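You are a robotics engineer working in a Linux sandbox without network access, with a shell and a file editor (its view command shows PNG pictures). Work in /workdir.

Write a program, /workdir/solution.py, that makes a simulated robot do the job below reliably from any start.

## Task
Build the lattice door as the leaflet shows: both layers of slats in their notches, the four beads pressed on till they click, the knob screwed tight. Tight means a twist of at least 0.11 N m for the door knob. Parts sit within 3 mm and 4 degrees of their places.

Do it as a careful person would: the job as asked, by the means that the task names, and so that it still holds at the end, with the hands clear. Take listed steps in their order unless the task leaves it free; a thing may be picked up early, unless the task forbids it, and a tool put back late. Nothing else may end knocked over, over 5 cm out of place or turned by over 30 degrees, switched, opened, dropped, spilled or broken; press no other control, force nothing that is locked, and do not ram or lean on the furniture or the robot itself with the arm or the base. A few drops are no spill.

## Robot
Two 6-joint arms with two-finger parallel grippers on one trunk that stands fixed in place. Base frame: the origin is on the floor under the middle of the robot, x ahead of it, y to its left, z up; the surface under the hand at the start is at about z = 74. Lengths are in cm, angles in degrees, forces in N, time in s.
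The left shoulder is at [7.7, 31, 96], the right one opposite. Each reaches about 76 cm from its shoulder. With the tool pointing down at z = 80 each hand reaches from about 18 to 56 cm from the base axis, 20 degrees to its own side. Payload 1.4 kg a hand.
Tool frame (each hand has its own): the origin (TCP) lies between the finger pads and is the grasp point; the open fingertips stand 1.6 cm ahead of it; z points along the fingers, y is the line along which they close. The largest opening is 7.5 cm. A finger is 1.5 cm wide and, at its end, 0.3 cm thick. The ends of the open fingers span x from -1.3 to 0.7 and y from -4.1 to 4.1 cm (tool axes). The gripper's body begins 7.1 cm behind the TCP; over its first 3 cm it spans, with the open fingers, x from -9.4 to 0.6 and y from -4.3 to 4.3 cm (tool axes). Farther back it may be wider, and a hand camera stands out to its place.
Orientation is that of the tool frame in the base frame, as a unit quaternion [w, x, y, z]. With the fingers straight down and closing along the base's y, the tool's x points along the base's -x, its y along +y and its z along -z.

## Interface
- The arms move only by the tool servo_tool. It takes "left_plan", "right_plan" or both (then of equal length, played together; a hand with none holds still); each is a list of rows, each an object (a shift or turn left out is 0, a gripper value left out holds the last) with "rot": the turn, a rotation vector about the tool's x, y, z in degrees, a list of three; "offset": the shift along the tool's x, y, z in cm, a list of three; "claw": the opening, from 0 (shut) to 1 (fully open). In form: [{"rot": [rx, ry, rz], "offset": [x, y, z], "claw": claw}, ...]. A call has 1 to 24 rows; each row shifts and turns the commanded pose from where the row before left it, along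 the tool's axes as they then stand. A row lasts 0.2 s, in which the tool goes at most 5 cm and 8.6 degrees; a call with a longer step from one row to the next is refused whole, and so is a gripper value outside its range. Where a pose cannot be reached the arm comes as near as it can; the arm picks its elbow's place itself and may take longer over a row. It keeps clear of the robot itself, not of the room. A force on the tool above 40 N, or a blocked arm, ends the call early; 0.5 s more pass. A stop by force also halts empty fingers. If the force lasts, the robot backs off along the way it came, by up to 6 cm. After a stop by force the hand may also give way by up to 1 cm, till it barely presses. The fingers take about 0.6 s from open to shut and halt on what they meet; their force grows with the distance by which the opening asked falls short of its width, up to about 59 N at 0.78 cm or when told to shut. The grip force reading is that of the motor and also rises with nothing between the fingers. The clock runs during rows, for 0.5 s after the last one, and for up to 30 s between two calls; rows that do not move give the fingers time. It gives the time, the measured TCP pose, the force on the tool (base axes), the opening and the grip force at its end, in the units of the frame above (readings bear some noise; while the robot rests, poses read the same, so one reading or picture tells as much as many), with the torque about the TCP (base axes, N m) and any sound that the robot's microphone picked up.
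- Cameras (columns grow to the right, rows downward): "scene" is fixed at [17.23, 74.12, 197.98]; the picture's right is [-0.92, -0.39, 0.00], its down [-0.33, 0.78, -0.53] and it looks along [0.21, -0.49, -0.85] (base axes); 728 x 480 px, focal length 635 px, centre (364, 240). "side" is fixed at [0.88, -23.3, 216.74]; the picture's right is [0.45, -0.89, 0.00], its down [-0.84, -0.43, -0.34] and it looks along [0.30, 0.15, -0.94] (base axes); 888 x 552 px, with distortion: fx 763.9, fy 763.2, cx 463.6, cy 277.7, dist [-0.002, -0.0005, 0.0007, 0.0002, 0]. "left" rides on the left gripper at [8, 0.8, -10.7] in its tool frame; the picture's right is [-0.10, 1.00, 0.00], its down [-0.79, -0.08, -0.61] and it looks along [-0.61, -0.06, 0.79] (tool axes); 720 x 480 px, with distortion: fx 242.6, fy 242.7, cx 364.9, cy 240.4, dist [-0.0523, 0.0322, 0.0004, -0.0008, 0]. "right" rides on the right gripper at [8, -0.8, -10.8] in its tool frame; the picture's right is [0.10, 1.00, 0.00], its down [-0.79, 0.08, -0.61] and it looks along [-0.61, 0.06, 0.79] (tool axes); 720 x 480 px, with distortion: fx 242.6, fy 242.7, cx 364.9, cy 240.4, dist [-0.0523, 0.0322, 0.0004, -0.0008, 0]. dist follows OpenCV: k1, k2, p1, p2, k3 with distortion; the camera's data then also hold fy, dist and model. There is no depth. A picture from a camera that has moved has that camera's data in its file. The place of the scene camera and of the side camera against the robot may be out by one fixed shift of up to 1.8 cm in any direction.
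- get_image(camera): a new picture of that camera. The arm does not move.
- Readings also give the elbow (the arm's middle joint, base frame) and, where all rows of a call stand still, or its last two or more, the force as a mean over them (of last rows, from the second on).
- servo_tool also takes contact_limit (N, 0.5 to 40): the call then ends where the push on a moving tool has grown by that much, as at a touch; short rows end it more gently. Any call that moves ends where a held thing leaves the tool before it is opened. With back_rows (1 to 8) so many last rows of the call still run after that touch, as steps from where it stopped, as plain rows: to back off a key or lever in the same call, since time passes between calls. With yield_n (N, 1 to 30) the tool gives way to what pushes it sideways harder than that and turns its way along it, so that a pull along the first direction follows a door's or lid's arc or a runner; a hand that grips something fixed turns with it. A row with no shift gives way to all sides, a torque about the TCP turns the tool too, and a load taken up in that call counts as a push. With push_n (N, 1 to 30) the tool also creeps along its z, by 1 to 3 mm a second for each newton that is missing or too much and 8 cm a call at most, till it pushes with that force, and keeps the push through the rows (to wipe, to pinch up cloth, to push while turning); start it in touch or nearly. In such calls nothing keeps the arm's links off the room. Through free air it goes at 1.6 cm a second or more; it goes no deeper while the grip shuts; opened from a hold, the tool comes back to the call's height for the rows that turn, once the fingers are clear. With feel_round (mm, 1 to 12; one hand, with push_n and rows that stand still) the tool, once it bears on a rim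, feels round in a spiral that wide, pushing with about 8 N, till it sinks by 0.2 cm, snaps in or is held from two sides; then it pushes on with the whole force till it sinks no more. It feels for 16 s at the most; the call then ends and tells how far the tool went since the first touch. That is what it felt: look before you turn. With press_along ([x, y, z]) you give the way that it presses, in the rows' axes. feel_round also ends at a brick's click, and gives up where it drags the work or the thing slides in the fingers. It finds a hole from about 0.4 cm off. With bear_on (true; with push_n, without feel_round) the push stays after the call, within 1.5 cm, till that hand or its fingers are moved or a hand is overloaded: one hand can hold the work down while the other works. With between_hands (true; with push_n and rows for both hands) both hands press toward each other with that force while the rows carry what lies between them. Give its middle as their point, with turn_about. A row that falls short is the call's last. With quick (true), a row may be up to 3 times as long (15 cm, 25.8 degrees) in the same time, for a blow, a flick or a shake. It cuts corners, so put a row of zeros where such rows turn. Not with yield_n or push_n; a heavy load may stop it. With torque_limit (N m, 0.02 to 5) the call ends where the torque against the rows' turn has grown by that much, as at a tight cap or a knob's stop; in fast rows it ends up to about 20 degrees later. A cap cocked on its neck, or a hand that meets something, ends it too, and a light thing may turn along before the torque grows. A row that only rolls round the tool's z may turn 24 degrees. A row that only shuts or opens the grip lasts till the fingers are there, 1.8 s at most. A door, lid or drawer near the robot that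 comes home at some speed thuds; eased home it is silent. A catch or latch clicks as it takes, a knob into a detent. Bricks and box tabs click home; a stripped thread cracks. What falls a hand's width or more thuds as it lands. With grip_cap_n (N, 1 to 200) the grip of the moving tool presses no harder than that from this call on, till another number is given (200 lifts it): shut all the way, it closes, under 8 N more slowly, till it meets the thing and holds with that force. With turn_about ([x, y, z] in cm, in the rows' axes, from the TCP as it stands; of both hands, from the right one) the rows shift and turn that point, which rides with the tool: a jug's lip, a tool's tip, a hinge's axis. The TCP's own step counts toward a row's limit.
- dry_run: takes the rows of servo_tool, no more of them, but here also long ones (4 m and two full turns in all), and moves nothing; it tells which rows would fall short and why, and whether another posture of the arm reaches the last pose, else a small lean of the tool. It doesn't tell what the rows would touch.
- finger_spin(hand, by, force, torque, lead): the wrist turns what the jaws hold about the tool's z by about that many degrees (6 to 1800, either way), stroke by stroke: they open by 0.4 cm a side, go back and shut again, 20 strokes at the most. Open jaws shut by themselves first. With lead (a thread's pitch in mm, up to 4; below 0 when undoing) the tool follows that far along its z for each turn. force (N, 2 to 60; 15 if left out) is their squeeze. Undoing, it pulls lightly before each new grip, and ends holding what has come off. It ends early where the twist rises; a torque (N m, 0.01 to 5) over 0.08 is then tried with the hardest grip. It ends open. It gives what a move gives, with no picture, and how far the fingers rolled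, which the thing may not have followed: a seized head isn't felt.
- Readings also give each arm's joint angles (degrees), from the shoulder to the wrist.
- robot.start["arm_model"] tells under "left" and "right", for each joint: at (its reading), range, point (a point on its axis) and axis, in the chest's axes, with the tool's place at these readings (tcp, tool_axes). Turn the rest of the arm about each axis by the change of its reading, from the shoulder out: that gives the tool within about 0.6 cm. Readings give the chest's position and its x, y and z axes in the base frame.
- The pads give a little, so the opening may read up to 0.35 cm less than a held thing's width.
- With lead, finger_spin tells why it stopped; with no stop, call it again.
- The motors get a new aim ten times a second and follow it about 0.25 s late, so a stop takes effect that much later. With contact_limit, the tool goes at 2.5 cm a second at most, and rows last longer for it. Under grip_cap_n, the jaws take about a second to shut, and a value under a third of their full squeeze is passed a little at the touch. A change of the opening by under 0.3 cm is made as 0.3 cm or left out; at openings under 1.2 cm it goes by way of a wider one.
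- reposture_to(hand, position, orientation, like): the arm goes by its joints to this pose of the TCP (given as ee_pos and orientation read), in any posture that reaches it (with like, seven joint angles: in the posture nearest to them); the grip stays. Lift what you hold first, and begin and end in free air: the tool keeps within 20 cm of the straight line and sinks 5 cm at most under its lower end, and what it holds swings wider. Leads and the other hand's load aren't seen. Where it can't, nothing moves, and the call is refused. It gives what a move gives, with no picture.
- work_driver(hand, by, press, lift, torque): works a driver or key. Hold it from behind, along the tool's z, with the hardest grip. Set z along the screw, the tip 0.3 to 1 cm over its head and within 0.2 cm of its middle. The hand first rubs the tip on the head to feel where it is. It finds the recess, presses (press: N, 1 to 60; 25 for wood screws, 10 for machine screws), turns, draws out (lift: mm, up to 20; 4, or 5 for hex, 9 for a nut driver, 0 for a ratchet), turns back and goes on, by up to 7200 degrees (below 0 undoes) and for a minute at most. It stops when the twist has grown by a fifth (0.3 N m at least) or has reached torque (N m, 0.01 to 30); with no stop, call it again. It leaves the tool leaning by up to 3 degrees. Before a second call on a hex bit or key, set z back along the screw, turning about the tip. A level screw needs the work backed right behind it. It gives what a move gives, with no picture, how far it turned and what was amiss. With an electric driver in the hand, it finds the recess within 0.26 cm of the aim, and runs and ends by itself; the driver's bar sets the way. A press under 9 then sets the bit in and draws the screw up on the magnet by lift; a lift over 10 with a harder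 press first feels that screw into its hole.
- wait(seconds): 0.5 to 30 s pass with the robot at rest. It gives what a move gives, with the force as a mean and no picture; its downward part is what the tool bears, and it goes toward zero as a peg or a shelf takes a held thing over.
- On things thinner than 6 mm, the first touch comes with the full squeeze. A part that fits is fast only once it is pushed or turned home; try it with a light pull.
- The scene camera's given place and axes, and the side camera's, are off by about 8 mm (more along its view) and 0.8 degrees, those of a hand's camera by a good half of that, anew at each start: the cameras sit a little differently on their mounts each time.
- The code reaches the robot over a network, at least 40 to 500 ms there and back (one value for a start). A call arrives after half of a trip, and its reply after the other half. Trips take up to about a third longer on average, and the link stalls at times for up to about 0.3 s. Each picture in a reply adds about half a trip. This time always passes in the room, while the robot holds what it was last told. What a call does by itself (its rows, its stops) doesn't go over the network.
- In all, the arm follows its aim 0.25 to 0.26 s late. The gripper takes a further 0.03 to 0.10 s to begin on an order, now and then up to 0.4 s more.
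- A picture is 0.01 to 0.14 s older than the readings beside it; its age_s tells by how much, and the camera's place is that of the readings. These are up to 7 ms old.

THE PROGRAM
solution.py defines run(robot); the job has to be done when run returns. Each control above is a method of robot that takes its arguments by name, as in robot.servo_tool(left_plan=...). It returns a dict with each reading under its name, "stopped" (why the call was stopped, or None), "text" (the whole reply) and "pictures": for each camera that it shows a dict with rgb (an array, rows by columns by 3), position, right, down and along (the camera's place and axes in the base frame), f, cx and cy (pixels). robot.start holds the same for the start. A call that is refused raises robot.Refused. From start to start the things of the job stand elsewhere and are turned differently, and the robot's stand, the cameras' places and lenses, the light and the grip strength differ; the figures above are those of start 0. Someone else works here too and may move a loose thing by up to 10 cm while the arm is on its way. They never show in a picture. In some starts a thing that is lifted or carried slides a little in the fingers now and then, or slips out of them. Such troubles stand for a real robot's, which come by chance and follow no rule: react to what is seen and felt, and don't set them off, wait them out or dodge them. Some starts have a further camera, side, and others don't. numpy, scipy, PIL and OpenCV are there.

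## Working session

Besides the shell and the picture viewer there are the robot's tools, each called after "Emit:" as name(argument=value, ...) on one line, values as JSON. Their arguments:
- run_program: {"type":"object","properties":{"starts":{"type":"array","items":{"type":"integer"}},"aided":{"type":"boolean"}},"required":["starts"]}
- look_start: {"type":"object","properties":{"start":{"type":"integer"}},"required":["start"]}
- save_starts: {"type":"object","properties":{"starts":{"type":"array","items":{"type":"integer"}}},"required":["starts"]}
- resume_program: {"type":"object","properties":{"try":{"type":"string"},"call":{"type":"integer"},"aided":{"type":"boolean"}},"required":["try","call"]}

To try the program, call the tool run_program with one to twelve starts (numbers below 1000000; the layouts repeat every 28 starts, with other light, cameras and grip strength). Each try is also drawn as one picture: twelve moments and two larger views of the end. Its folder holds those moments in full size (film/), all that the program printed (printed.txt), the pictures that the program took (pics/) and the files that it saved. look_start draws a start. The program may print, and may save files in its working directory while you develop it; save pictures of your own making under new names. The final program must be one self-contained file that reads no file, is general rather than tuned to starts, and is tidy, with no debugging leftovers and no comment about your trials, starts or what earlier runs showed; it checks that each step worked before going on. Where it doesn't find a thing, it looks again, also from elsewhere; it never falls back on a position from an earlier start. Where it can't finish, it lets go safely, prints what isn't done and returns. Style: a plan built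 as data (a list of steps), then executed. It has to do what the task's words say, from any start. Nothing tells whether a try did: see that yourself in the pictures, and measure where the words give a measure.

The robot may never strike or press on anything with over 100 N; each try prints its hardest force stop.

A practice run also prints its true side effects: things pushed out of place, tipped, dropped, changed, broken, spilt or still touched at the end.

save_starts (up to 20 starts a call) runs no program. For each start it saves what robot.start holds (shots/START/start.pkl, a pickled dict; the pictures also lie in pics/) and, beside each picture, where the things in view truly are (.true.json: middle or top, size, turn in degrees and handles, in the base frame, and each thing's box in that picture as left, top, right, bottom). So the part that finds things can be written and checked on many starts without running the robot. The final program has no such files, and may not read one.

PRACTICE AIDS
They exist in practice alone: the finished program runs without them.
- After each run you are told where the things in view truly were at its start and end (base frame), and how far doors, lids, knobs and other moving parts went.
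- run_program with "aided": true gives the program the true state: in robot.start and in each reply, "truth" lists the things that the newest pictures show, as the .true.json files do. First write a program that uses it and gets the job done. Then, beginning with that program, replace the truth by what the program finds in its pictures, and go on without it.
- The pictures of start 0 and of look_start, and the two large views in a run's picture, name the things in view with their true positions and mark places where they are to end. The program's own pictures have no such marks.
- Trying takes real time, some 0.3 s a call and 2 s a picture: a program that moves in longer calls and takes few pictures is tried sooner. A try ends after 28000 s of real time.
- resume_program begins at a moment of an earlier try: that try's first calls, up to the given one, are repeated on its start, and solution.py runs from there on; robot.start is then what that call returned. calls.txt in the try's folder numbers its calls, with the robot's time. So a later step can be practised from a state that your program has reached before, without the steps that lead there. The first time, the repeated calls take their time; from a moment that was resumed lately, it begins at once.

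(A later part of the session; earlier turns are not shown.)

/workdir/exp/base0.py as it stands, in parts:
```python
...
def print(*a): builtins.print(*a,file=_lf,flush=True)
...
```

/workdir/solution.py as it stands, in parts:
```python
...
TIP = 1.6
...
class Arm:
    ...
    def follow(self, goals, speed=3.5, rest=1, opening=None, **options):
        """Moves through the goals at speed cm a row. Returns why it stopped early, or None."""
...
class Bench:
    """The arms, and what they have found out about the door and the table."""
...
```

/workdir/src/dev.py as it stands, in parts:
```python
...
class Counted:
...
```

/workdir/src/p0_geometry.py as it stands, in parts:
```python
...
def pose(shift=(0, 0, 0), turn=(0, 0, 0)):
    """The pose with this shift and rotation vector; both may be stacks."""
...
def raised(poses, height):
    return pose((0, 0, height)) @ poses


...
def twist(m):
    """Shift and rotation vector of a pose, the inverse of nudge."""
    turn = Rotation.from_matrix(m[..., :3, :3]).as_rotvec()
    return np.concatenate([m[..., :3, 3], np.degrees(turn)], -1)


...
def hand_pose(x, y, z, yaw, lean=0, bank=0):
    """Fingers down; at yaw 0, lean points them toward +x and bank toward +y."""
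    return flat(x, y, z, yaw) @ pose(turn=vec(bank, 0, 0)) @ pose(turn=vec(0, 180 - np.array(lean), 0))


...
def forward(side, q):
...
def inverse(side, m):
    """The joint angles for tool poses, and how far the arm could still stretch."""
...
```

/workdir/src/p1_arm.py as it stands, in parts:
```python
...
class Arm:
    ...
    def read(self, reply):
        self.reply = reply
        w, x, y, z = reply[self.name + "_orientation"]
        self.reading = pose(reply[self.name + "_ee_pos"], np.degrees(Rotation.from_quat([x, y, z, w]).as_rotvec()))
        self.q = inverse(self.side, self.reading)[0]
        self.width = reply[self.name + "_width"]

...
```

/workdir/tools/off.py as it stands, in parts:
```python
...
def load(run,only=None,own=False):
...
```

View /workdir/v/a.png

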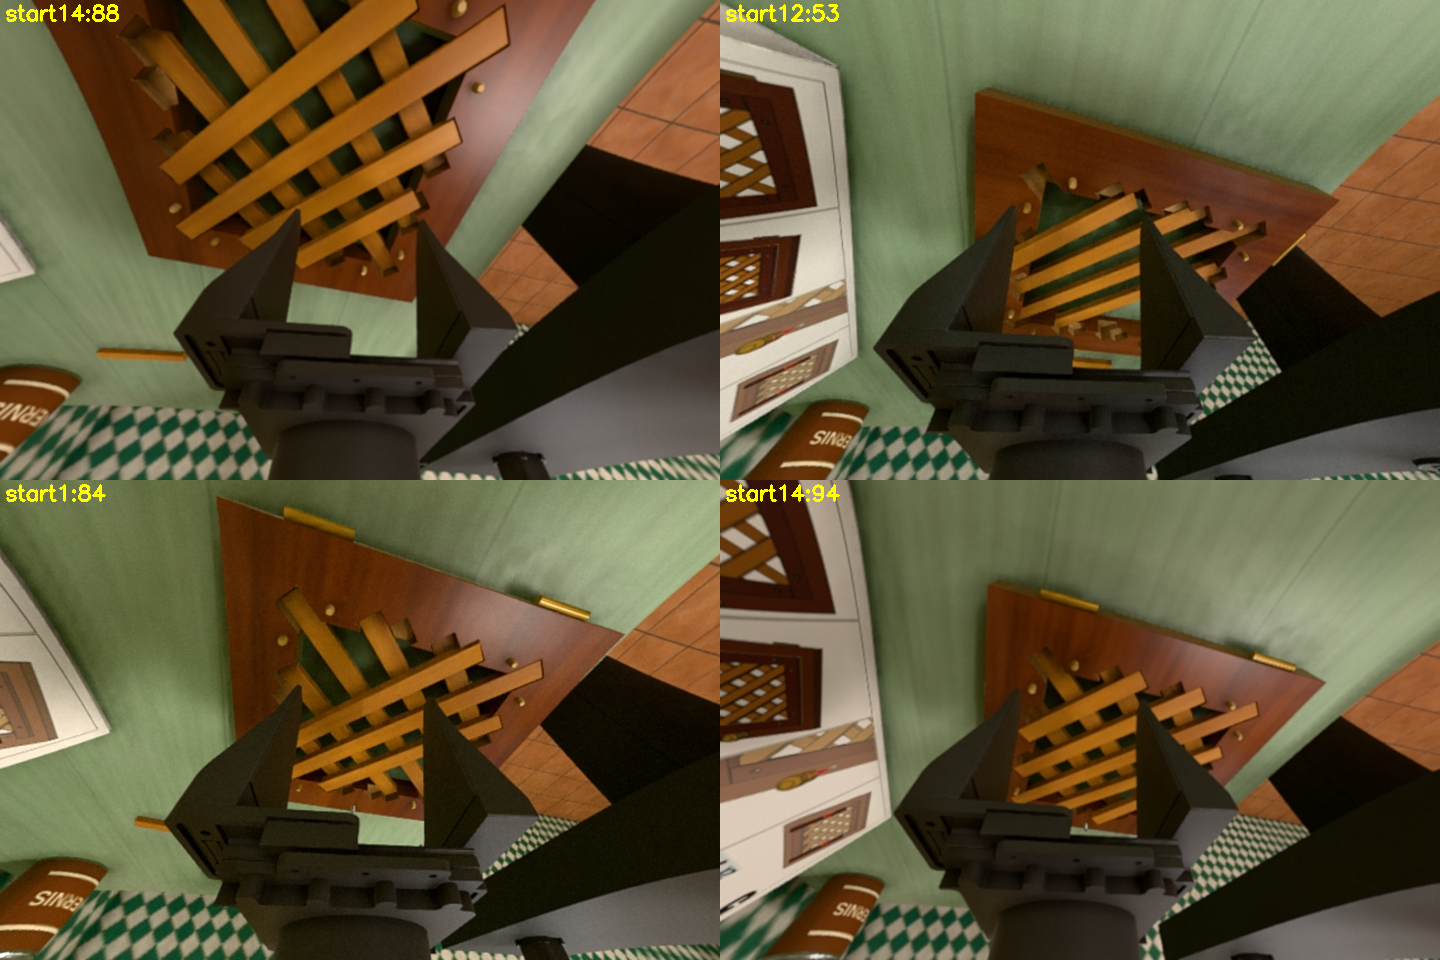

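```bash
cd /workdir; for s in 1 7 14; do L=runs/026_start$s/log.txt; n=$(grep -n "held thing left" $L | head -1 | cut -d: -f1); echo "--- start $s"; sed -n "$((n-9)),$((n))p" $L | sed -e 's/  */ /g' | cut -c1-170; tail -n +$n $L | grep -E "^=====" | head -1; done; echo; for s in 1 4 5; do L=runs/026_start$s/log.txt; n=$(grep -n "Trouble: the fingers missed" $L | head -1 | cut -d: -f1); echo "--- missed $s"; sed -n "$((n-22)),$((n))p" $L | grep -v "^  " | tail -10 | sed -e 's/  */ /g' | cut -c1-150; tail -n +$n $L | grep -E "^=====" | head -1;done
```

```text
--- start 1
right t 650 at [ 44.05 -38.29 82.85] lag [ 0.04 -0.19 0.13] [-0.14 -0.02 0.03] w 3.50 
view 97 right
bar fit 0.96 181 [ 0.08 0.06 0.01 -0. -0. 0. ]
right t 651 at [ 44.1 -38.32 77.41] lag [ 0.17 -0.16 0.19] [-0.14 -0.02 0.04] w 3.50 
right t 653 at [ 44.05 -38.32 75.87] lag [ 0.13 -0.16 0.15] [-0.14 -0.02 0.04] w 3.50 
right t 654 at [ 44.06 -38.39 75.87] lag [ 0.14 -0.23 0.15] [ 0.31 -0.14 -0.01] w 2.30 
right t 656 at [ 43.8 -38.37 82.21] lag [-0.13 -0.21 -0.52] [0.11 0.79 0.13] w 2.30 
view 98 right
load fit [ 0.84 0.92 0.03 0.02 -0.14] [ 0.84 0.92 0.03 0.02 -0.14] [0.71 0.75 0.01 0.52 3.54] [ 0.82 0.83 0.04 0.03 -0.25] => [ 0.03 0.02 -0.14]
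right t 658 at [ 43.01 -19.06 82.83] lag [ 10.21 -17.01 -0.56] [10.03 1.73 44.06] w 0.00 stopped in row 7 (right hand): the held thing left the tool; the commanded pose i
===== long bead [ -0. -10.] long bead [ 46.51 -23.04] 0.69 right [ 4.31  0.    1.72 -0.   10.   -0.  ]
--- start 7
costs [4.04]
===== long bead [ -0. -10.] long bead [73.93 24.75] 3.68 left [ 5.67 0. 1.72 -0. 40. -0. ]
right t 531 at [ 27.84 -45.12 94.76] lag [-0.16 -0.13 -0.24] [0.21 0.05 0.22] w 7.48 
left t 536 at [68.28 25.81 82.62] lag [-0.07 0.02 -0.11] [0.2 0.04 0.16] w 3.50 
view 82 left
bar fit 0.94 178 [-0.02 0.14 0.03 -0. 0. 0.13]
left t 537 at [68.41 25.72 77.32] lag [0.06 0.08 0.09] [0.28 0.05 0.26] w 3.50 
left t 538 at [68.53 25.73 76.12] lag [0.19 0.09 0.39] [ 0.37 -0.17 0.23] w 3.50 
left t 540 at [68.51 25.68 75.89] lag [0.17 0.04 0.16] [ 0.31 -0.58 0.15] w 2.27 
left t 542 at [68.24 25.79 82.17] lag [-0.11 0.15 -0.56] [0.23 0.45 0.02] w 0.00 stopped in row 6 (left hand): the held thing left the tool; the commanded pose is now the
===== long bead [ -0. -10.] long bead [72.44 25.05] 3.31 left [ 5.67  0.    1.72 -0.   40.   -0.  ]
--- start 14
costs [50.61]
===== knob [-12.8 0. ] lying knob [46.26 38.33] 15.66 left [ 0.67 0. 2.05 3.14 0. -179.97] SPOT lying knob [37. 35.] 90.00
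right t 2061 at [ 28.1 -45.27 94.57] lag [ 0.1 -0.27 -0.43] [ 0.04 -0.44 -0.02] w 7.47 
left t 2064 at [46.89 38.24 83.26] lag [0. 0.15 0.21] [-0.08 -0.17 -0.08] w 3.58 
view 156 left
knob fit lying knob [ 0.08 -0.05 1.37] contrast 1.67 [3282, 3730, 3739, 3250, 3251, 3246, 3731]
left t 2065 at [47.25 38.21 77.76] lag [0.29 0.18 0.2 ] [-0.05 -0.3 0.24] w 3.58 
left t 2067 at [47.09 38.19 76.19] lag [0.14 0.15 0.13] [-0.07 -0.41 0.24] w 3.58 
left t 2068 at [47.08 38.17 76.17] lag [0.13 0.13 0.11] [-0.05 -0.3 0.24] w 2.37 
left t 2070 at [46.92 38.1 82.66] lag [-0.03 0.07 -0.37] [0.3 0.46 0.22] w 0.00 stopped in row 6 (left hand): the held thing left the tool; the commanded pose is now the 
===== knob [-12.8   0. ] knob [47.68 38.76] 0.98 left [ 0.    0.    3.15 -0.    0.   -0.  ]

--- missed 1
left t 202 at [45.63 28.71 82.6 ] lag [ 0.12 -0.1 -0.13] [0.06 0.33 0.32] w 2.92 
view 44 left
bar fit 0.92 150 [ 0.03 -0.09 -0.01 0. -0.01 0.33]
left t 204 at [45.66 28.61 77.39] lag [ 0.16 -0.28 0.18] [ 0.19 -0.26 0.3 ] w 2.92 
left t 206 at [45.71 28.68 76.58] lag [ 0.22 -0.2 0.88] [ 0.17 -0.38 0.19] w 2.92 
left t 207 at [45.73 28.76 75.86] lag [ 0.24 -0.12 0.15] [ 0.16 -0.27 0.07] w 0.00 
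left t 208 at [45.73 28.39 75.8 ] lag [ 0.24 -0.51 0.11] [ 0.75 -0.5 0.23] w 2.90 
TROUBLE lay one lower medium slat ):
<run_path>.Trouble: the fingers missed the medium slat
===== lower medium slat [-2.83  2.83] medium slat [49.01 23.64] 0.73 left [ 3.41  0.    1.72 -0.   10.   -0.  ]
--- missed 4
left t 383 at [25.67 31.8 82.92] lag [-0.03 0.07 0.2 ] [-0.12 0.15 0.07] w 2.88 
view 70 left
bar fit 0.95 150 [ 0.03 -0.08 -0.01 0. -0.01 -0.96]
left t 384 at [25.66 31.74 77.41] lag [0.04 0.03 0.19] [ 0.23 -0.05 -0.35] w 2.88 
left t 385 at [25.67 31.74 76.51] lag [0.05 0.03 0.79] [ 0.1 0.13 -0.17] w 2.86 
left t 386 at [25.73 31.73 75.85] lag [0.11 0.02 0.13] [ 0.03 0.21 -0.17] w 0.00 
left t 387 at [25.64 31.74 75.84] lag [0.02 0.03 0.12] [ 0.03 0.21 -0.17] w 2.90 
TROUBLE lay one upper short slat t):
<run_path>.Trouble: the fingers missed the short slat
===== upper short slat [-5.66 -5.66] short slat [29.17 37.07] 0.88 left [-0.59  0.    1.72 -0.   10.   -0.  ]
--- missed 5
door fit 0.90 546 [ 0.01 -0.01 -0.02 -0.01 -0.05 -0.06]
CHECK [(50, 0.3), (6, 0.0)] [-0.1 -0.06 0.02 -0.24 0.03 0.3 ]
right t 206 at [ 37.96 -18.71 82.91] lag [-0.05 -0.04 0.14] [ 0.23 -0.14 0.13] w 7.48 
TRUTH lower long slat [-0.02 -0.08 0.95] yaw -1.00 tilt 12 z [74.8, 77.7] frame [41.8, -17.8, 75.8] -84.00
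right t 209 at [ 35.45 -12.38 83.42] lag [ 0.01 -0.06 -0.11] [ 0.12 0.16 -0.14] w 2.95 
right t 211 at [ 35.52 -12.36 77.83] lag [ 0.09 -0.04 0.3 ] [-0.31 -0.06 -0.06] w 2.95 
right t 212 at [ 35.32 -12.53 77.74] lag [-0.11 -0.21 0.21] [ 0.35 -0.18 -0.38] w 0.00 
right t 213 at [ 35.42 -12.5 77.67] lag [-0.01 -0.18 0.14] [-0.04 -0.03 0.13] w 2.90 
TROUBLE lay one lower long slat Traceback (most recent call last):
<run_path>.Trouble: the fingers missed the long slat
===== lower long slat [0. 0.] long slat [47.34  4.55] 1.13 right [ 7.41  0.    1.72 -0.   10.   -0.  ]
```

```bash
cd /workdir; cat > tools/bd.py <<'EOF'
import sys,re,glob
for f in sorted(glob.glob(f'runs/{sys.argv[1]}/log.txt')):
    print('---',f[5:-8]);o=''
    for l in open(f):
        if l.startswith('=====') :
            if o:print(o)
            o=''
            if 'bead' in l and 'SPOT' not in l:
                m=re.findall(r'\[([^\]]*)\]',l);g=m[-1].split();o=l[6:8]+l.split(']')[2].split()[1][0]+' a%.0f l%.0f '%(float(g[0]),float(g[4]))
        if not o:continue
        if l.startswith('feel'):o+='f%s '%l.split('[')[1].split()[2]
        if 'heard' in l:o+='<'+l.split('heard:')[1].strip()[:22]+'> '
        if l.startswith('press'):o+='%.0f '%eval('['+l.split('[')[-1])[2]
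        if 'Trouble:' in l:o+='!!'+l.split('Trouble:')[1].strip()[:30]+' '
    print(o)
EOF
python3 tools/bd.py '026_*'
```

```text
--- 026_start1
lol a5 l20 f0.98 f0.78 f0.74 f0.73 f1.36 f1.03 f0.78 f0.12 5 8 11 14 17 20 <snap> 23 
lor a4 l10 !!stopped in row 7 (right hand): 
lor a4 l10 f0.63 f0.21 11 16 <snap> 22 27 
shl a2 l10 f0.65 f0.09 11 <snap> 16 22 28 
shr a2 l10 f0.62 f0.07 10 14 18 21 27 <snap> 31 

--- 026_start12

--- 026_start14
lor a5 l30 f0.97 f0.76 f0.7 f0.71 f1.43 f0.98 f0.77 f0.71 f0.75 f1.94 f0.99 f0.8 f0.71 f0.73 f1.99 f1.06 f0.78 f0.56 f0.11 f1.86 f0.96 f0.8 f0.17 5 8 11 14 17 20 <snap> 23 25 
lol a4 l10 f0.58 f0.12 9 15 <snap> 20 25 
shl a2 l10 f0.93 f0.88 f0.84 f0.82 f1.43 f1.07 f0.84 f0.83 f0.79 f1.43 f0.9 f0.85 f0.8 f0.81 f1.63 f0.99 f0.85 f0.79 f0.8 f1.43 f1.24 f0.84 f0.77 f0.76 f1.56 f0.89 f0.85 f0.73 f0.73 f1.71 f0.95 f0.77 f0.75 f0.74 f1.24 f0.94 f0.74 f0.72 f0.7 f1.73 f1.14 f0.74 f0.69 f0.67 f1.58 f1.18 f0.75 f0.68 f0.67 f1.56 f1.04 f0.75 f0.66 f0.65 f1.32 f0.73 f0.69 f0.62 f0.62 f1.46 f0.75 f0.68 f0.61 f0.61 f1.48 !!the short bead does not find i 
shl a2 l10 f0.81 f0.76 f0.72 f0.72 f1.39 f1.04 f0.79 f0.73 f0.72 f1.75 f0.84 f0.78 f0.74 f0.73 f1.67 f0.8 f0.78 f0.71 f0.73 f1.36 f1.13 f0.77 f0.7 f0.7 f1.71 f0.81 f0.76 f0.7 f0.72 f1.61 f0.99 f0.72 f0.73 f0.74 f1.74 f0.92 f0.73 f0.7 f0.69 f1.4 f0.99 f0.74 f0.73 f0.7 f1.59 f1.05 f0.76 f0.67 f0.65 f1.58 f1.04 f0.73 f0.64 f0.65 f1.57 f0.74 f0.71 f0.64 f0.63 f1.45 f0.7 f0.72 f0.66 f0.62 f1.47 !!the short bead does not find i 
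shl a2 l10 f0.86 f0.84 f0.78 f0.77 f1.35 f1.15 f0.81 f0.77 f0.76 f1.57 f0.83 f0.82 f0.77 f0.76 f1.69 f0.85 f0.83 f0.75 f0.72 f1.47 f0.82 f0.72 f0.74 f0.73 f1.63 f0.89 f0.77 f0.72 f0.72 f1.47 f1.03 f0.73 f0.75 f0.75 f1.75 f0.99 f0.74 f0.7 f0.7 f1.64 f1.33 f0.79 f0.71 f0.67 f1.73 f1.16 f0.74 f0.69 f0.67 f1.6 f1.29 f0.9 f0.65 f0.65 f1.87 f0.76 f0.7 f0.65 f0.64 f1.69 f0.78 f0.71 f0.64 f0.62 f1.72 !!the short bead does not find i 
shl a2 l10 f0.85 f0.79 f0.79 f0.81 f1.66 f1.13 f0.91 f0.87 f0.91 f1.69 f1.06 f0.4 7 12 14 20 <snap> 24 
shr a2 l20 f0.87 f0.16 14 <snap> 21 26 

--- 026_start2
lor a4 l10 f0.58 f0.22 10 15 <snap> 19 25 
lol a5 l35 f0.55 f0.21 6 9 12 15 18 <snap> 19 22 25 !!the door frame is not where it !!no long bead is to be seen !!no long bead is to be seen !!no long bead is to be seen !!no long bead is to be seen !!no long bead is to be seen 
--- 026_start4
lol a5 l25 f0.58 f0.18 9 10 13 15 19 <snap> 22 25 
lor a4 l10 f0.57 f0.11 11 <snap> 19 22 30 
shl a2 l10 f0.41 f0.07 12 15 <snap> 19 24 
shr a2 l10 f0.54 f0.15 10 15 20 24 <snap> 29 

--- 026_start5

--- 026_start7
lor a5 l20 f0.94 f0.77 f0.08 5 9 12 16 19 21 24 <snap> 28 
lol a6 l40 !!stopped in row 6 (left hand):  
lol a6 l40 f1.07 f0.87 f1.01 f0.96 f1.72 f1.02 f0.84 f0.14 13 21 19 28 28 34 !!the long bead does not click 
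lol a4 l10 f0.58 f0.21 9 14 18 23 27 <snap> 30 
shl a2 l10 f0.57 f0.15 7 11 15 18 <snap> 22 27 
shr a2 l35 f1.33 f0.78 f0. 17 !!stopped in row 5 (right hand): <snap | stops so far: 1> <pop | stops so far: 1,> <snap | stops so far: 1> !!the door frame is not to be se !!the door frame is not to be se !!the door frame is not to be se !!the door frame is not to be se !!the door frame is not to be se 
--- 026_start9
lol a4 l10 f0.68 f0.23 10 16 <snap> 21 25 
lor a5 l35 f1.03 f0.37 8 10 13 16 20 24 26 !!stopped in row 2 (right hand): 
lor a5 l25 f0.78 f0.2 6 10 12 16 19 22 <snap | stops so far: 1> 26 
shr a2 l10 f0.65 f0.07 11 16 21 27 31 !!the short bead does not click 
shr a2 l10 f0.69 f0.12 11 <snap | stops so far: 1> 16 22 27 
shl a5 l25 f0.77 f0.12 13 19 24 30 !!stopped in row 5 (left hand):  
shl a2 l10 f0.5 f0.07 8 12 17 21 27 <snap | stops so far: 2> 31 
```

```bash
cd /workdir; L=runs/026_start7/log.txt; n=$(grep -n "passed its limit" $L | head -1 | cut -d: -f1); sed -n "$((n-8)),$((n+22))p" $L | grep -v "^  " | sed -e 's/  */ /g' | cut -c1-130; grep -h "^settle" runs/026_start4/log.txt | head -12
```

```text
right t 813 at [ 40.34 -16.26 79.6 ] lag [ 0.34 -0.22 0.46] [ 0.56 -0.68 -0.4 ] w 2.27 
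feel 0.00 0.00 [-0.18 0.01 1.33 0.33 3.47 -0.04]
right t 815 at [ 40.47 -16.29 79.16] lag [ 0.25 -0.23 0.67] [ 0.22 -0.9 -0.54] w 2.27 
feel 0.00 0.00 [-0.25 0. 0.78 0.12 1.37 0.27]
right t 820 at [ 40.69 -16.25 78.41] lag [ 0.1 -0.16 0.61] [ 0.78 -0.43 -0.7 ] w 2.27 
feel 0.00 0.00 [-0.45 -0.02 0. 0.7 0.96 0.1 ]
right t 822 at [ 40.69 -16.27 78.33] lag [ 0.11 -0.17 1.54] [ 0.63 -0.54 -0.78] w 2.27 
press 2 [ 6.64 0.01 -0.2 -7.56 -0.05 0.06] [-7.8, 0.7, 17.3]
right t 823 at [ 40.64 -16.31 78.44] lag [ 0.05 -0.23 2.65] [ 1.04 -0.55 -1.02] w 2.27 stops so far: 1, the hardest at 40 N | stop
TROUBLE press on one short bead Traceback (most recent call last):
<run_path>.Trouble: stopped in row 5 (right hand): the force on the tool passed its limit at 40 N (the readings are from after the

left t 824 at [28.04 44.99 94.8 ] lag [ 0.04 -0.01 -0.17] [ 0.06 -0. -0.09] w 7.50 stops so far: 1, the hardest at 40 N
left t 825 at [28.04 44.99 94.8 ] lag [ 0.04 -0.01 -0.17] [ 0.06 -0. -0.09] w 7.50 stops so far: 1, the hardest at 40 N
right t 826 at [ 40.65 -16.31 78.43] lag [ 0.01 0. -0.01] [ 0. -0. -0.] w 2.27 stops so far: 1, the hardest at 40 N
right t 828 at [ 39.12 -17.1 80.59] lag [-1.55 -0.76 -2.12] [ 1.54 3.4 -1.12] w 2.27 heard: snap | stops so far: 1, the hardest at
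right t 830 at [ 36.78 -39.47 81.06] lag [-1.63 0.44 -1.84] [ 1.65 3.22 -3.24] w 2.27 stops so far: 1, the hardest at 40 N
right t 832 at [ 38.58 -39.88 78.47] lag [0.18 0.03 1.57] [ 0.53 -0.07 0.12] w 2.27 heard: pop | stops so far: 1, the hardest at 4
right t 833 at [ 38.53 -39.97 78.36] lag [ 0.13 -0.06 2.71] [ 0.84 -0.57 -0.07] w 2.27 heard: snap | stops so far: 1, the hardest 
right t 834 at [ 39.09 -39.86 78.34] lag [0.69 0.04 2.69] [ 0.38 -1.38 0.1 ] w 3.50 stops so far: 1, the hardest at 40 N
right t 836 at [ 39.65 -40.24 83.99] lag [ 1.26 -0.34 1.29] [-1.36 -2.96 3.27] w 3.47 stops so far: 1, the hardest at 40 N
right t 840 at [ 28.35 -44.67 95.91] lag [0.38 0.32 0.92] [ 0.06 -4.7 2.07] w 3.47 stops so far: 1, the hardest at 40 N
left t 841 at [28.02 44.98 94.79] lag [ 0.02 -0.02 -0.21] [ 0.05 0.13 -0.11] w 7.50 stops so far: 1, the hardest at 40 N
settle [ 0.26 -0.24  0.3  -0.04 -0.    0.42]
settle [ 0.08 -0.06 -0.03 -0.05 -0.11  0.01]
settle [-0.04  0.03  0.02 -0.16 -0.03 -0.13]
settle [-0.02  0.03 -0.03  0.26  0.06 -0.13]
settle [ 0.1   0.21  0.17  0.12 -0.1  -0.24]
settle [ 0.05  0.14  0.06  0.29  0.04 -0.25]
settle [-0.06  0.01  0.14  0.01  0.4   0.16]
settle [ 0.05 -0.11 -0.1  -0.33  0.09  0.09]
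settle [-0.12  0.01  0.31  0.24 -0.16  0.4 ]
settle [-0.14  0.04  0.13  0.34  0.17  0.05]
settle [ 0.01 -0.07  0.   -0.02 -0.16 -0.04]
settle [-0.06  0.03 -0.02 -0.02 -0.16 -0.04]
```

```bash
cd /workdir; cat > exp/e14.py <<'EOF'
def run(robot):
    b=Bench(Counted(robot));D=[]
    def rec(a,tag):
        D.append(dict(tag=tag,side=a.side,qa=inverse(a.side,a.aim)[0],q=a.q,F=a.reply[a.name+'_ft_force'],M=a.reply[a.name+'_ft_torque'],R=a.reading,qr=a.reply[a.name+'_joint angles']))
        pickle.dump(D,open('k.pkl','wb'))
    for a,spots in zip(b.arms,[[(58,52,20,30,0),(33,56,70,0,0),(34,55,-20,10,15)],[(30,-48,-20,10,0),(57,-49,-40,35,-15)]]):
        for k,(x,y,yaw,lean,bank) in enumerate(spots):
            g=hand_pose(x,y,74,yaw,lean,bank)@pose((0,0,-TIP))
            a.follow([raised(g,12)],opening=0);a.follow([raised(g,1)],speed=2,rest=3);rec(a,(k,'free'))
            for d in [(0,0,-1),(0,0,-2),(0,0,-3),(0,0,-4),(1,0,-4),(-1,0,-4),(0,1,-4),(0,-1,-4),(0,0,-4)]:
                if a.follow([pose(d)@g],speed=.7,rest=3):break
                rec(a,(k,d))
            for r in [(2,0,0),(-2,0,0),(0,2,0),(0,-2,0),(0,0,3),(0,0,-3)]:
                if a.follow([raised(g,-3)@pose(turn=r)],speed=.7,rest=3):break
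                rec(a,(k,r))
            a.follow([raised(g,12)],speed=2)
EOF
cat src/p0_geometry.py src/dev.py src/p[1-7]*.py exp/e14.py > solution.py
```

```text
(no output)
```

Emit:
run_program(starts=[11])

```text
start 11: the program ran to its end; ended at 163 s after 85 calls; force stops 1, the hardest at 41 N; side effects: none; picture: runs/027_start11/film.png
truly, at the start (base frame, cm): door frame middle [39.3, -6.1, 75.8], turned -90.0 degrees; long slat middle [44.7, 14.5, 74.4], turned -3.0 degrees; medium slat middle [41.0, 19.0, 74.4], turned 0.0 degrees; medium slat middle [46.1, 23.3, 74.4], turned -6.0 degrees; short slat middle [41.2, 28.5, 74.4], turned 7.0 degrees; short slat middle [47.2, 47.7, 74.4], turned 138.0 degrees; long slat middle [43.7, -24.5, 74.4], turned 0.0 degrees; medium slat middle [38.3, -28.9, 74.4], turned -5.0 degrees; medium slat middle [34.3, -35.7, 74.4], turned -3.0 degrees; short slat middle [56.9, -37.2, 74.4], turned -69.0 degrees; short slat middle [44.4, -59.5, 74.4], turned 177.0 degrees; long bead middle [43.0, 33.0, 74.5], turned 0.0 degrees; short bead middle [50.4, 38.3, 74.5], turned -94.0 degrees; long bead middle [40.6, -42.3, 74.5], turned -4.0 degrees; short bead middle [45.8, -47.8, 74.5], turned -90.0 degrees; door knob middle [34.1, 45.9, 75.2], turned -40.0 degrees
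truly, at the end (base frame, cm): door frame middle [39.3, -6.1, 75.8], turned -90.0 degrees; long slat middle [44.7, 14.5, 74.4], turned -3.0 degrees; medium slat middle [41.0, 19.0, 74.4], turned 0.0 degrees; medium slat middle [46.1, 23.3, 74.4], turned -6.0 degrees; short slat middle [41.2, 28.5, 74.4], turned 7.0 degrees; short slat middle [47.2, 47.7, 74.4], turned 138.0 degrees; long slat middle [43.7, -24.5, 74.4], turned 0.0 degrees; medium slat middle [38.3, -28.9, 74.4], turned -5.0 degrees; medium slat middle [34.3, -35.7, 74.4], turned -3.0 degrees; short slat middle [56.9, -37.2, 74.4], turned -69.0 degrees; short slat middle [44.4, -59.5, 74.4], turned 177.0 degrees; long bead middle [43.0, 33.0, 74.5], turned 0.0 degrees; short bead middle [50.4, 38.3, 74.5], turned -94.0 degrees; long bead middle [40.6, -42.3, 74.5], turned -4.0 degrees; short bead middle [45.8, -47.8, 74.5], turned -90.0 degrees; door knob middle [34.1, 45.9, 75.2], turned -40.0 degrees
```

```bash
cd /workdir; cat > tools/u6.py <<'EOF'
exec(open('tools/off.py').read())
D=pickle.load(open('runs/027_start11/k.pkl','rb'))
def jac(side,q):
    m=forward(side,q);ms=forward(side,q+.01*np.eye(6))
    return np.hstack([(ms[:,:3,3]-m[:3,3])/100,np.radians(twist(ms@inv(m))[:,3:])]).T/np.radians(.01)
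T=np.array([jac(d['side'],d['q']).T@np.r_[d['F'],d['M']] for d in D]);E=np.array([d['q']-d['qa'] for d in D])
for j in range(6):
    A=np.c_[E[:,j],np.ones(len(E))];k=np.linalg.lstsq(A,T[:,j],rcond=None)[0]
    print(j,'K Nm/deg %.3f off %.2f'%tuple(k),'rms',np.std(T[:,j]-A@k).round(3),'range',E[:,j].min().round(1),E[:,j].max().round(1),T[:,j].min().round(1),T[:,j].max().round(1))
for d,t,e in list(zip(D,T,E))[:20]:print(d['tag'],np.array(d['F']),e,t)
EOF
python3 tools/u6.py
```

```text
0 K Nm/deg 1.287 off -0.03 rms 0.331 range -0.8 2.1 -1.0 2.9
1 K Nm/deg 1.456 off 0.58 rms 0.719 range -6.9 -0.2 -9.4 0.4
2 K Nm/deg 1.192 off -0.23 rms 0.507 range -2.6 0.4 -3.4 0.8
3 K Nm/deg 0.122 off 0.39 rms 0.446 range -1.2 9.7 -0.4 2.1
4 K Nm/deg 0.171 off 0.02 rms 0.157 range -1.3 5.7 -0.4 1.0
5 K Nm/deg 0.148 off -0.02 rms 0.058 range -1.1 1.9 -0.3 0.3
(0, 'free') [-1.5 -1.6  1.5] [-0.01 -0.3  -0.27  0.33  0.35 -0.01] [ 0.47 -0.4   0.22  0.36 -0.16  0.08]
(0, (0, 0, -1)) [-0.1 -0.9  7.2] [ 0.02 -2.14 -0.55  2.34  0.33  0.02] [ 0.44 -3.68 -2.   -0.39 -0.14  0.04]
(0, (0, 0, -2)) [-6.7 -2.5 10.1] [-0.02 -3.12 -0.9   3.78  0.34 -0.01] [-0.22 -3.87 -0.61  0.95  0.08 -0.  ]
(0, (0, 0, -3)) [-9.8 -4.6 13.3] [-0.01 -4.36 -0.7   4.82  0.34 -0.01] [ 0.17 -4.9  -0.42  1.47 -0.03  0.03]
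(0, (0, 0, -4)) [-10.4  -5.1  18.2] [-0.07 -5.24 -1.35  6.64  0.14 -0.04] [ 0.28 -7.34 -1.65  1.31 -0.08  0.05]
(0, (1, 0, -4)) [-10.8  -4.4  17.3] [-0.21 -5.57 -1.    8.43  0.11 -0.27] [-0.07 -6.69 -1.2   1.71 -0.02 -0.  ]
(0, (-1, 0, -4)) [-4.4 -3.  16.2] [ 0.17 -4.74 -2.1   5.34  0.02  0.22] [ 0.5  -7.34 -2.99  0.08 -0.16  0.1 ]
(0, (0, 1, -4)) [-9.1 -5.5 17.8] [ 0.47 -5.31 -1.35  7.53 -0.45  0.61] [ 0.74 -7.24 -1.77  1.28 -0.24  0.12]
(0, (0, -1, -4)) [-5.4 -2.1 16.7] [-0.4  -4.64 -2.56  7.04  0.86 -0.56] [-0.04 -7.47 -2.9   0.3   0.05 -0.08]
(0, (0, 0, -4)) [-7.9 -3.6 17.5] [ 0.12 -5.11 -1.71  7.1   0.78  0.09] [ 0.06 -7.33 -2.18  0.93  0.08 -0.  ]
(0, (2, 0, 0)) [-5.3 -1.7 14.5] [ 0.12 -3.91 -1.71  5.77  0.76  0.3 ] [-0.32 -6.42 -2.38  0.38  0.06 -0.  ]
(0, (-2, 0, 0)) [-4.7 -2.  13. ] [-0.17 -3.87 -1.81  5.88 -0.55 -0.13] [ 0.03 -5.66 -2.03  0.42 -0.02 -0.02]
(0, (0, 2, 0)) [-7.8 -4.  13.4] [ 0.04 -4.17 -0.81  4.48  0.57  0.13] [ 0.26 -5.3  -1.09  1.18 -0.03  0.07]
(0, (0, -2, 0)) [-5.3 -2.6 15.4] [ 0.06 -4.34 -1.15  5.67  0.5   0.09] [ 0.14 -6.83 -2.57  0.23 -0.    0.01]
(0, (0, 0, 3)) [-8.3 -3.4 13.1] [ 0.11 -4.25 -0.95  4.94  0.36  0.7 ] [-0.1  -5.02 -0.84  1.21 -0.02  0.08]
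(0, (0, 0, -3)) [-7.9 -4.5 12.7] [ 0.09 -4.2  -1.07  5.11  0.61 -0.44] [ 0.59 -4.81 -0.71  1.24 -0.15 -0.01]
(1, 'free') [-1.3 -1.5 -0.1] [ 0.1  -0.44  0.03  0.24  0.04  0.04] [ 0.08  0.43  0.79  0.49  0.02 -0.05]
(1, (0, 0, -1)) [-2.3 -2.4  4.8] [ 0.06 -1.47 -0.24  1.42  0.02  0.16] [ 0.03 -1.03  0.49  0.98 -0.03 -0.05]
(1, (0, 0, -2)) [-2.1 -2.5 10.2] [ 0.05 -2.63 -0.6   3.03  0.16  0.15] [ 0.08 -3.05 -0.52  1.09 -0.1  -0.02]
(1, (0, 0, -3)) [-4.3 -3.3 14.6] [ 0.07 -3.98 -0.59  4.37  0.16  0.17] [-0.25 -4.18 -0.43  1.78  0.01 -0.14]
```

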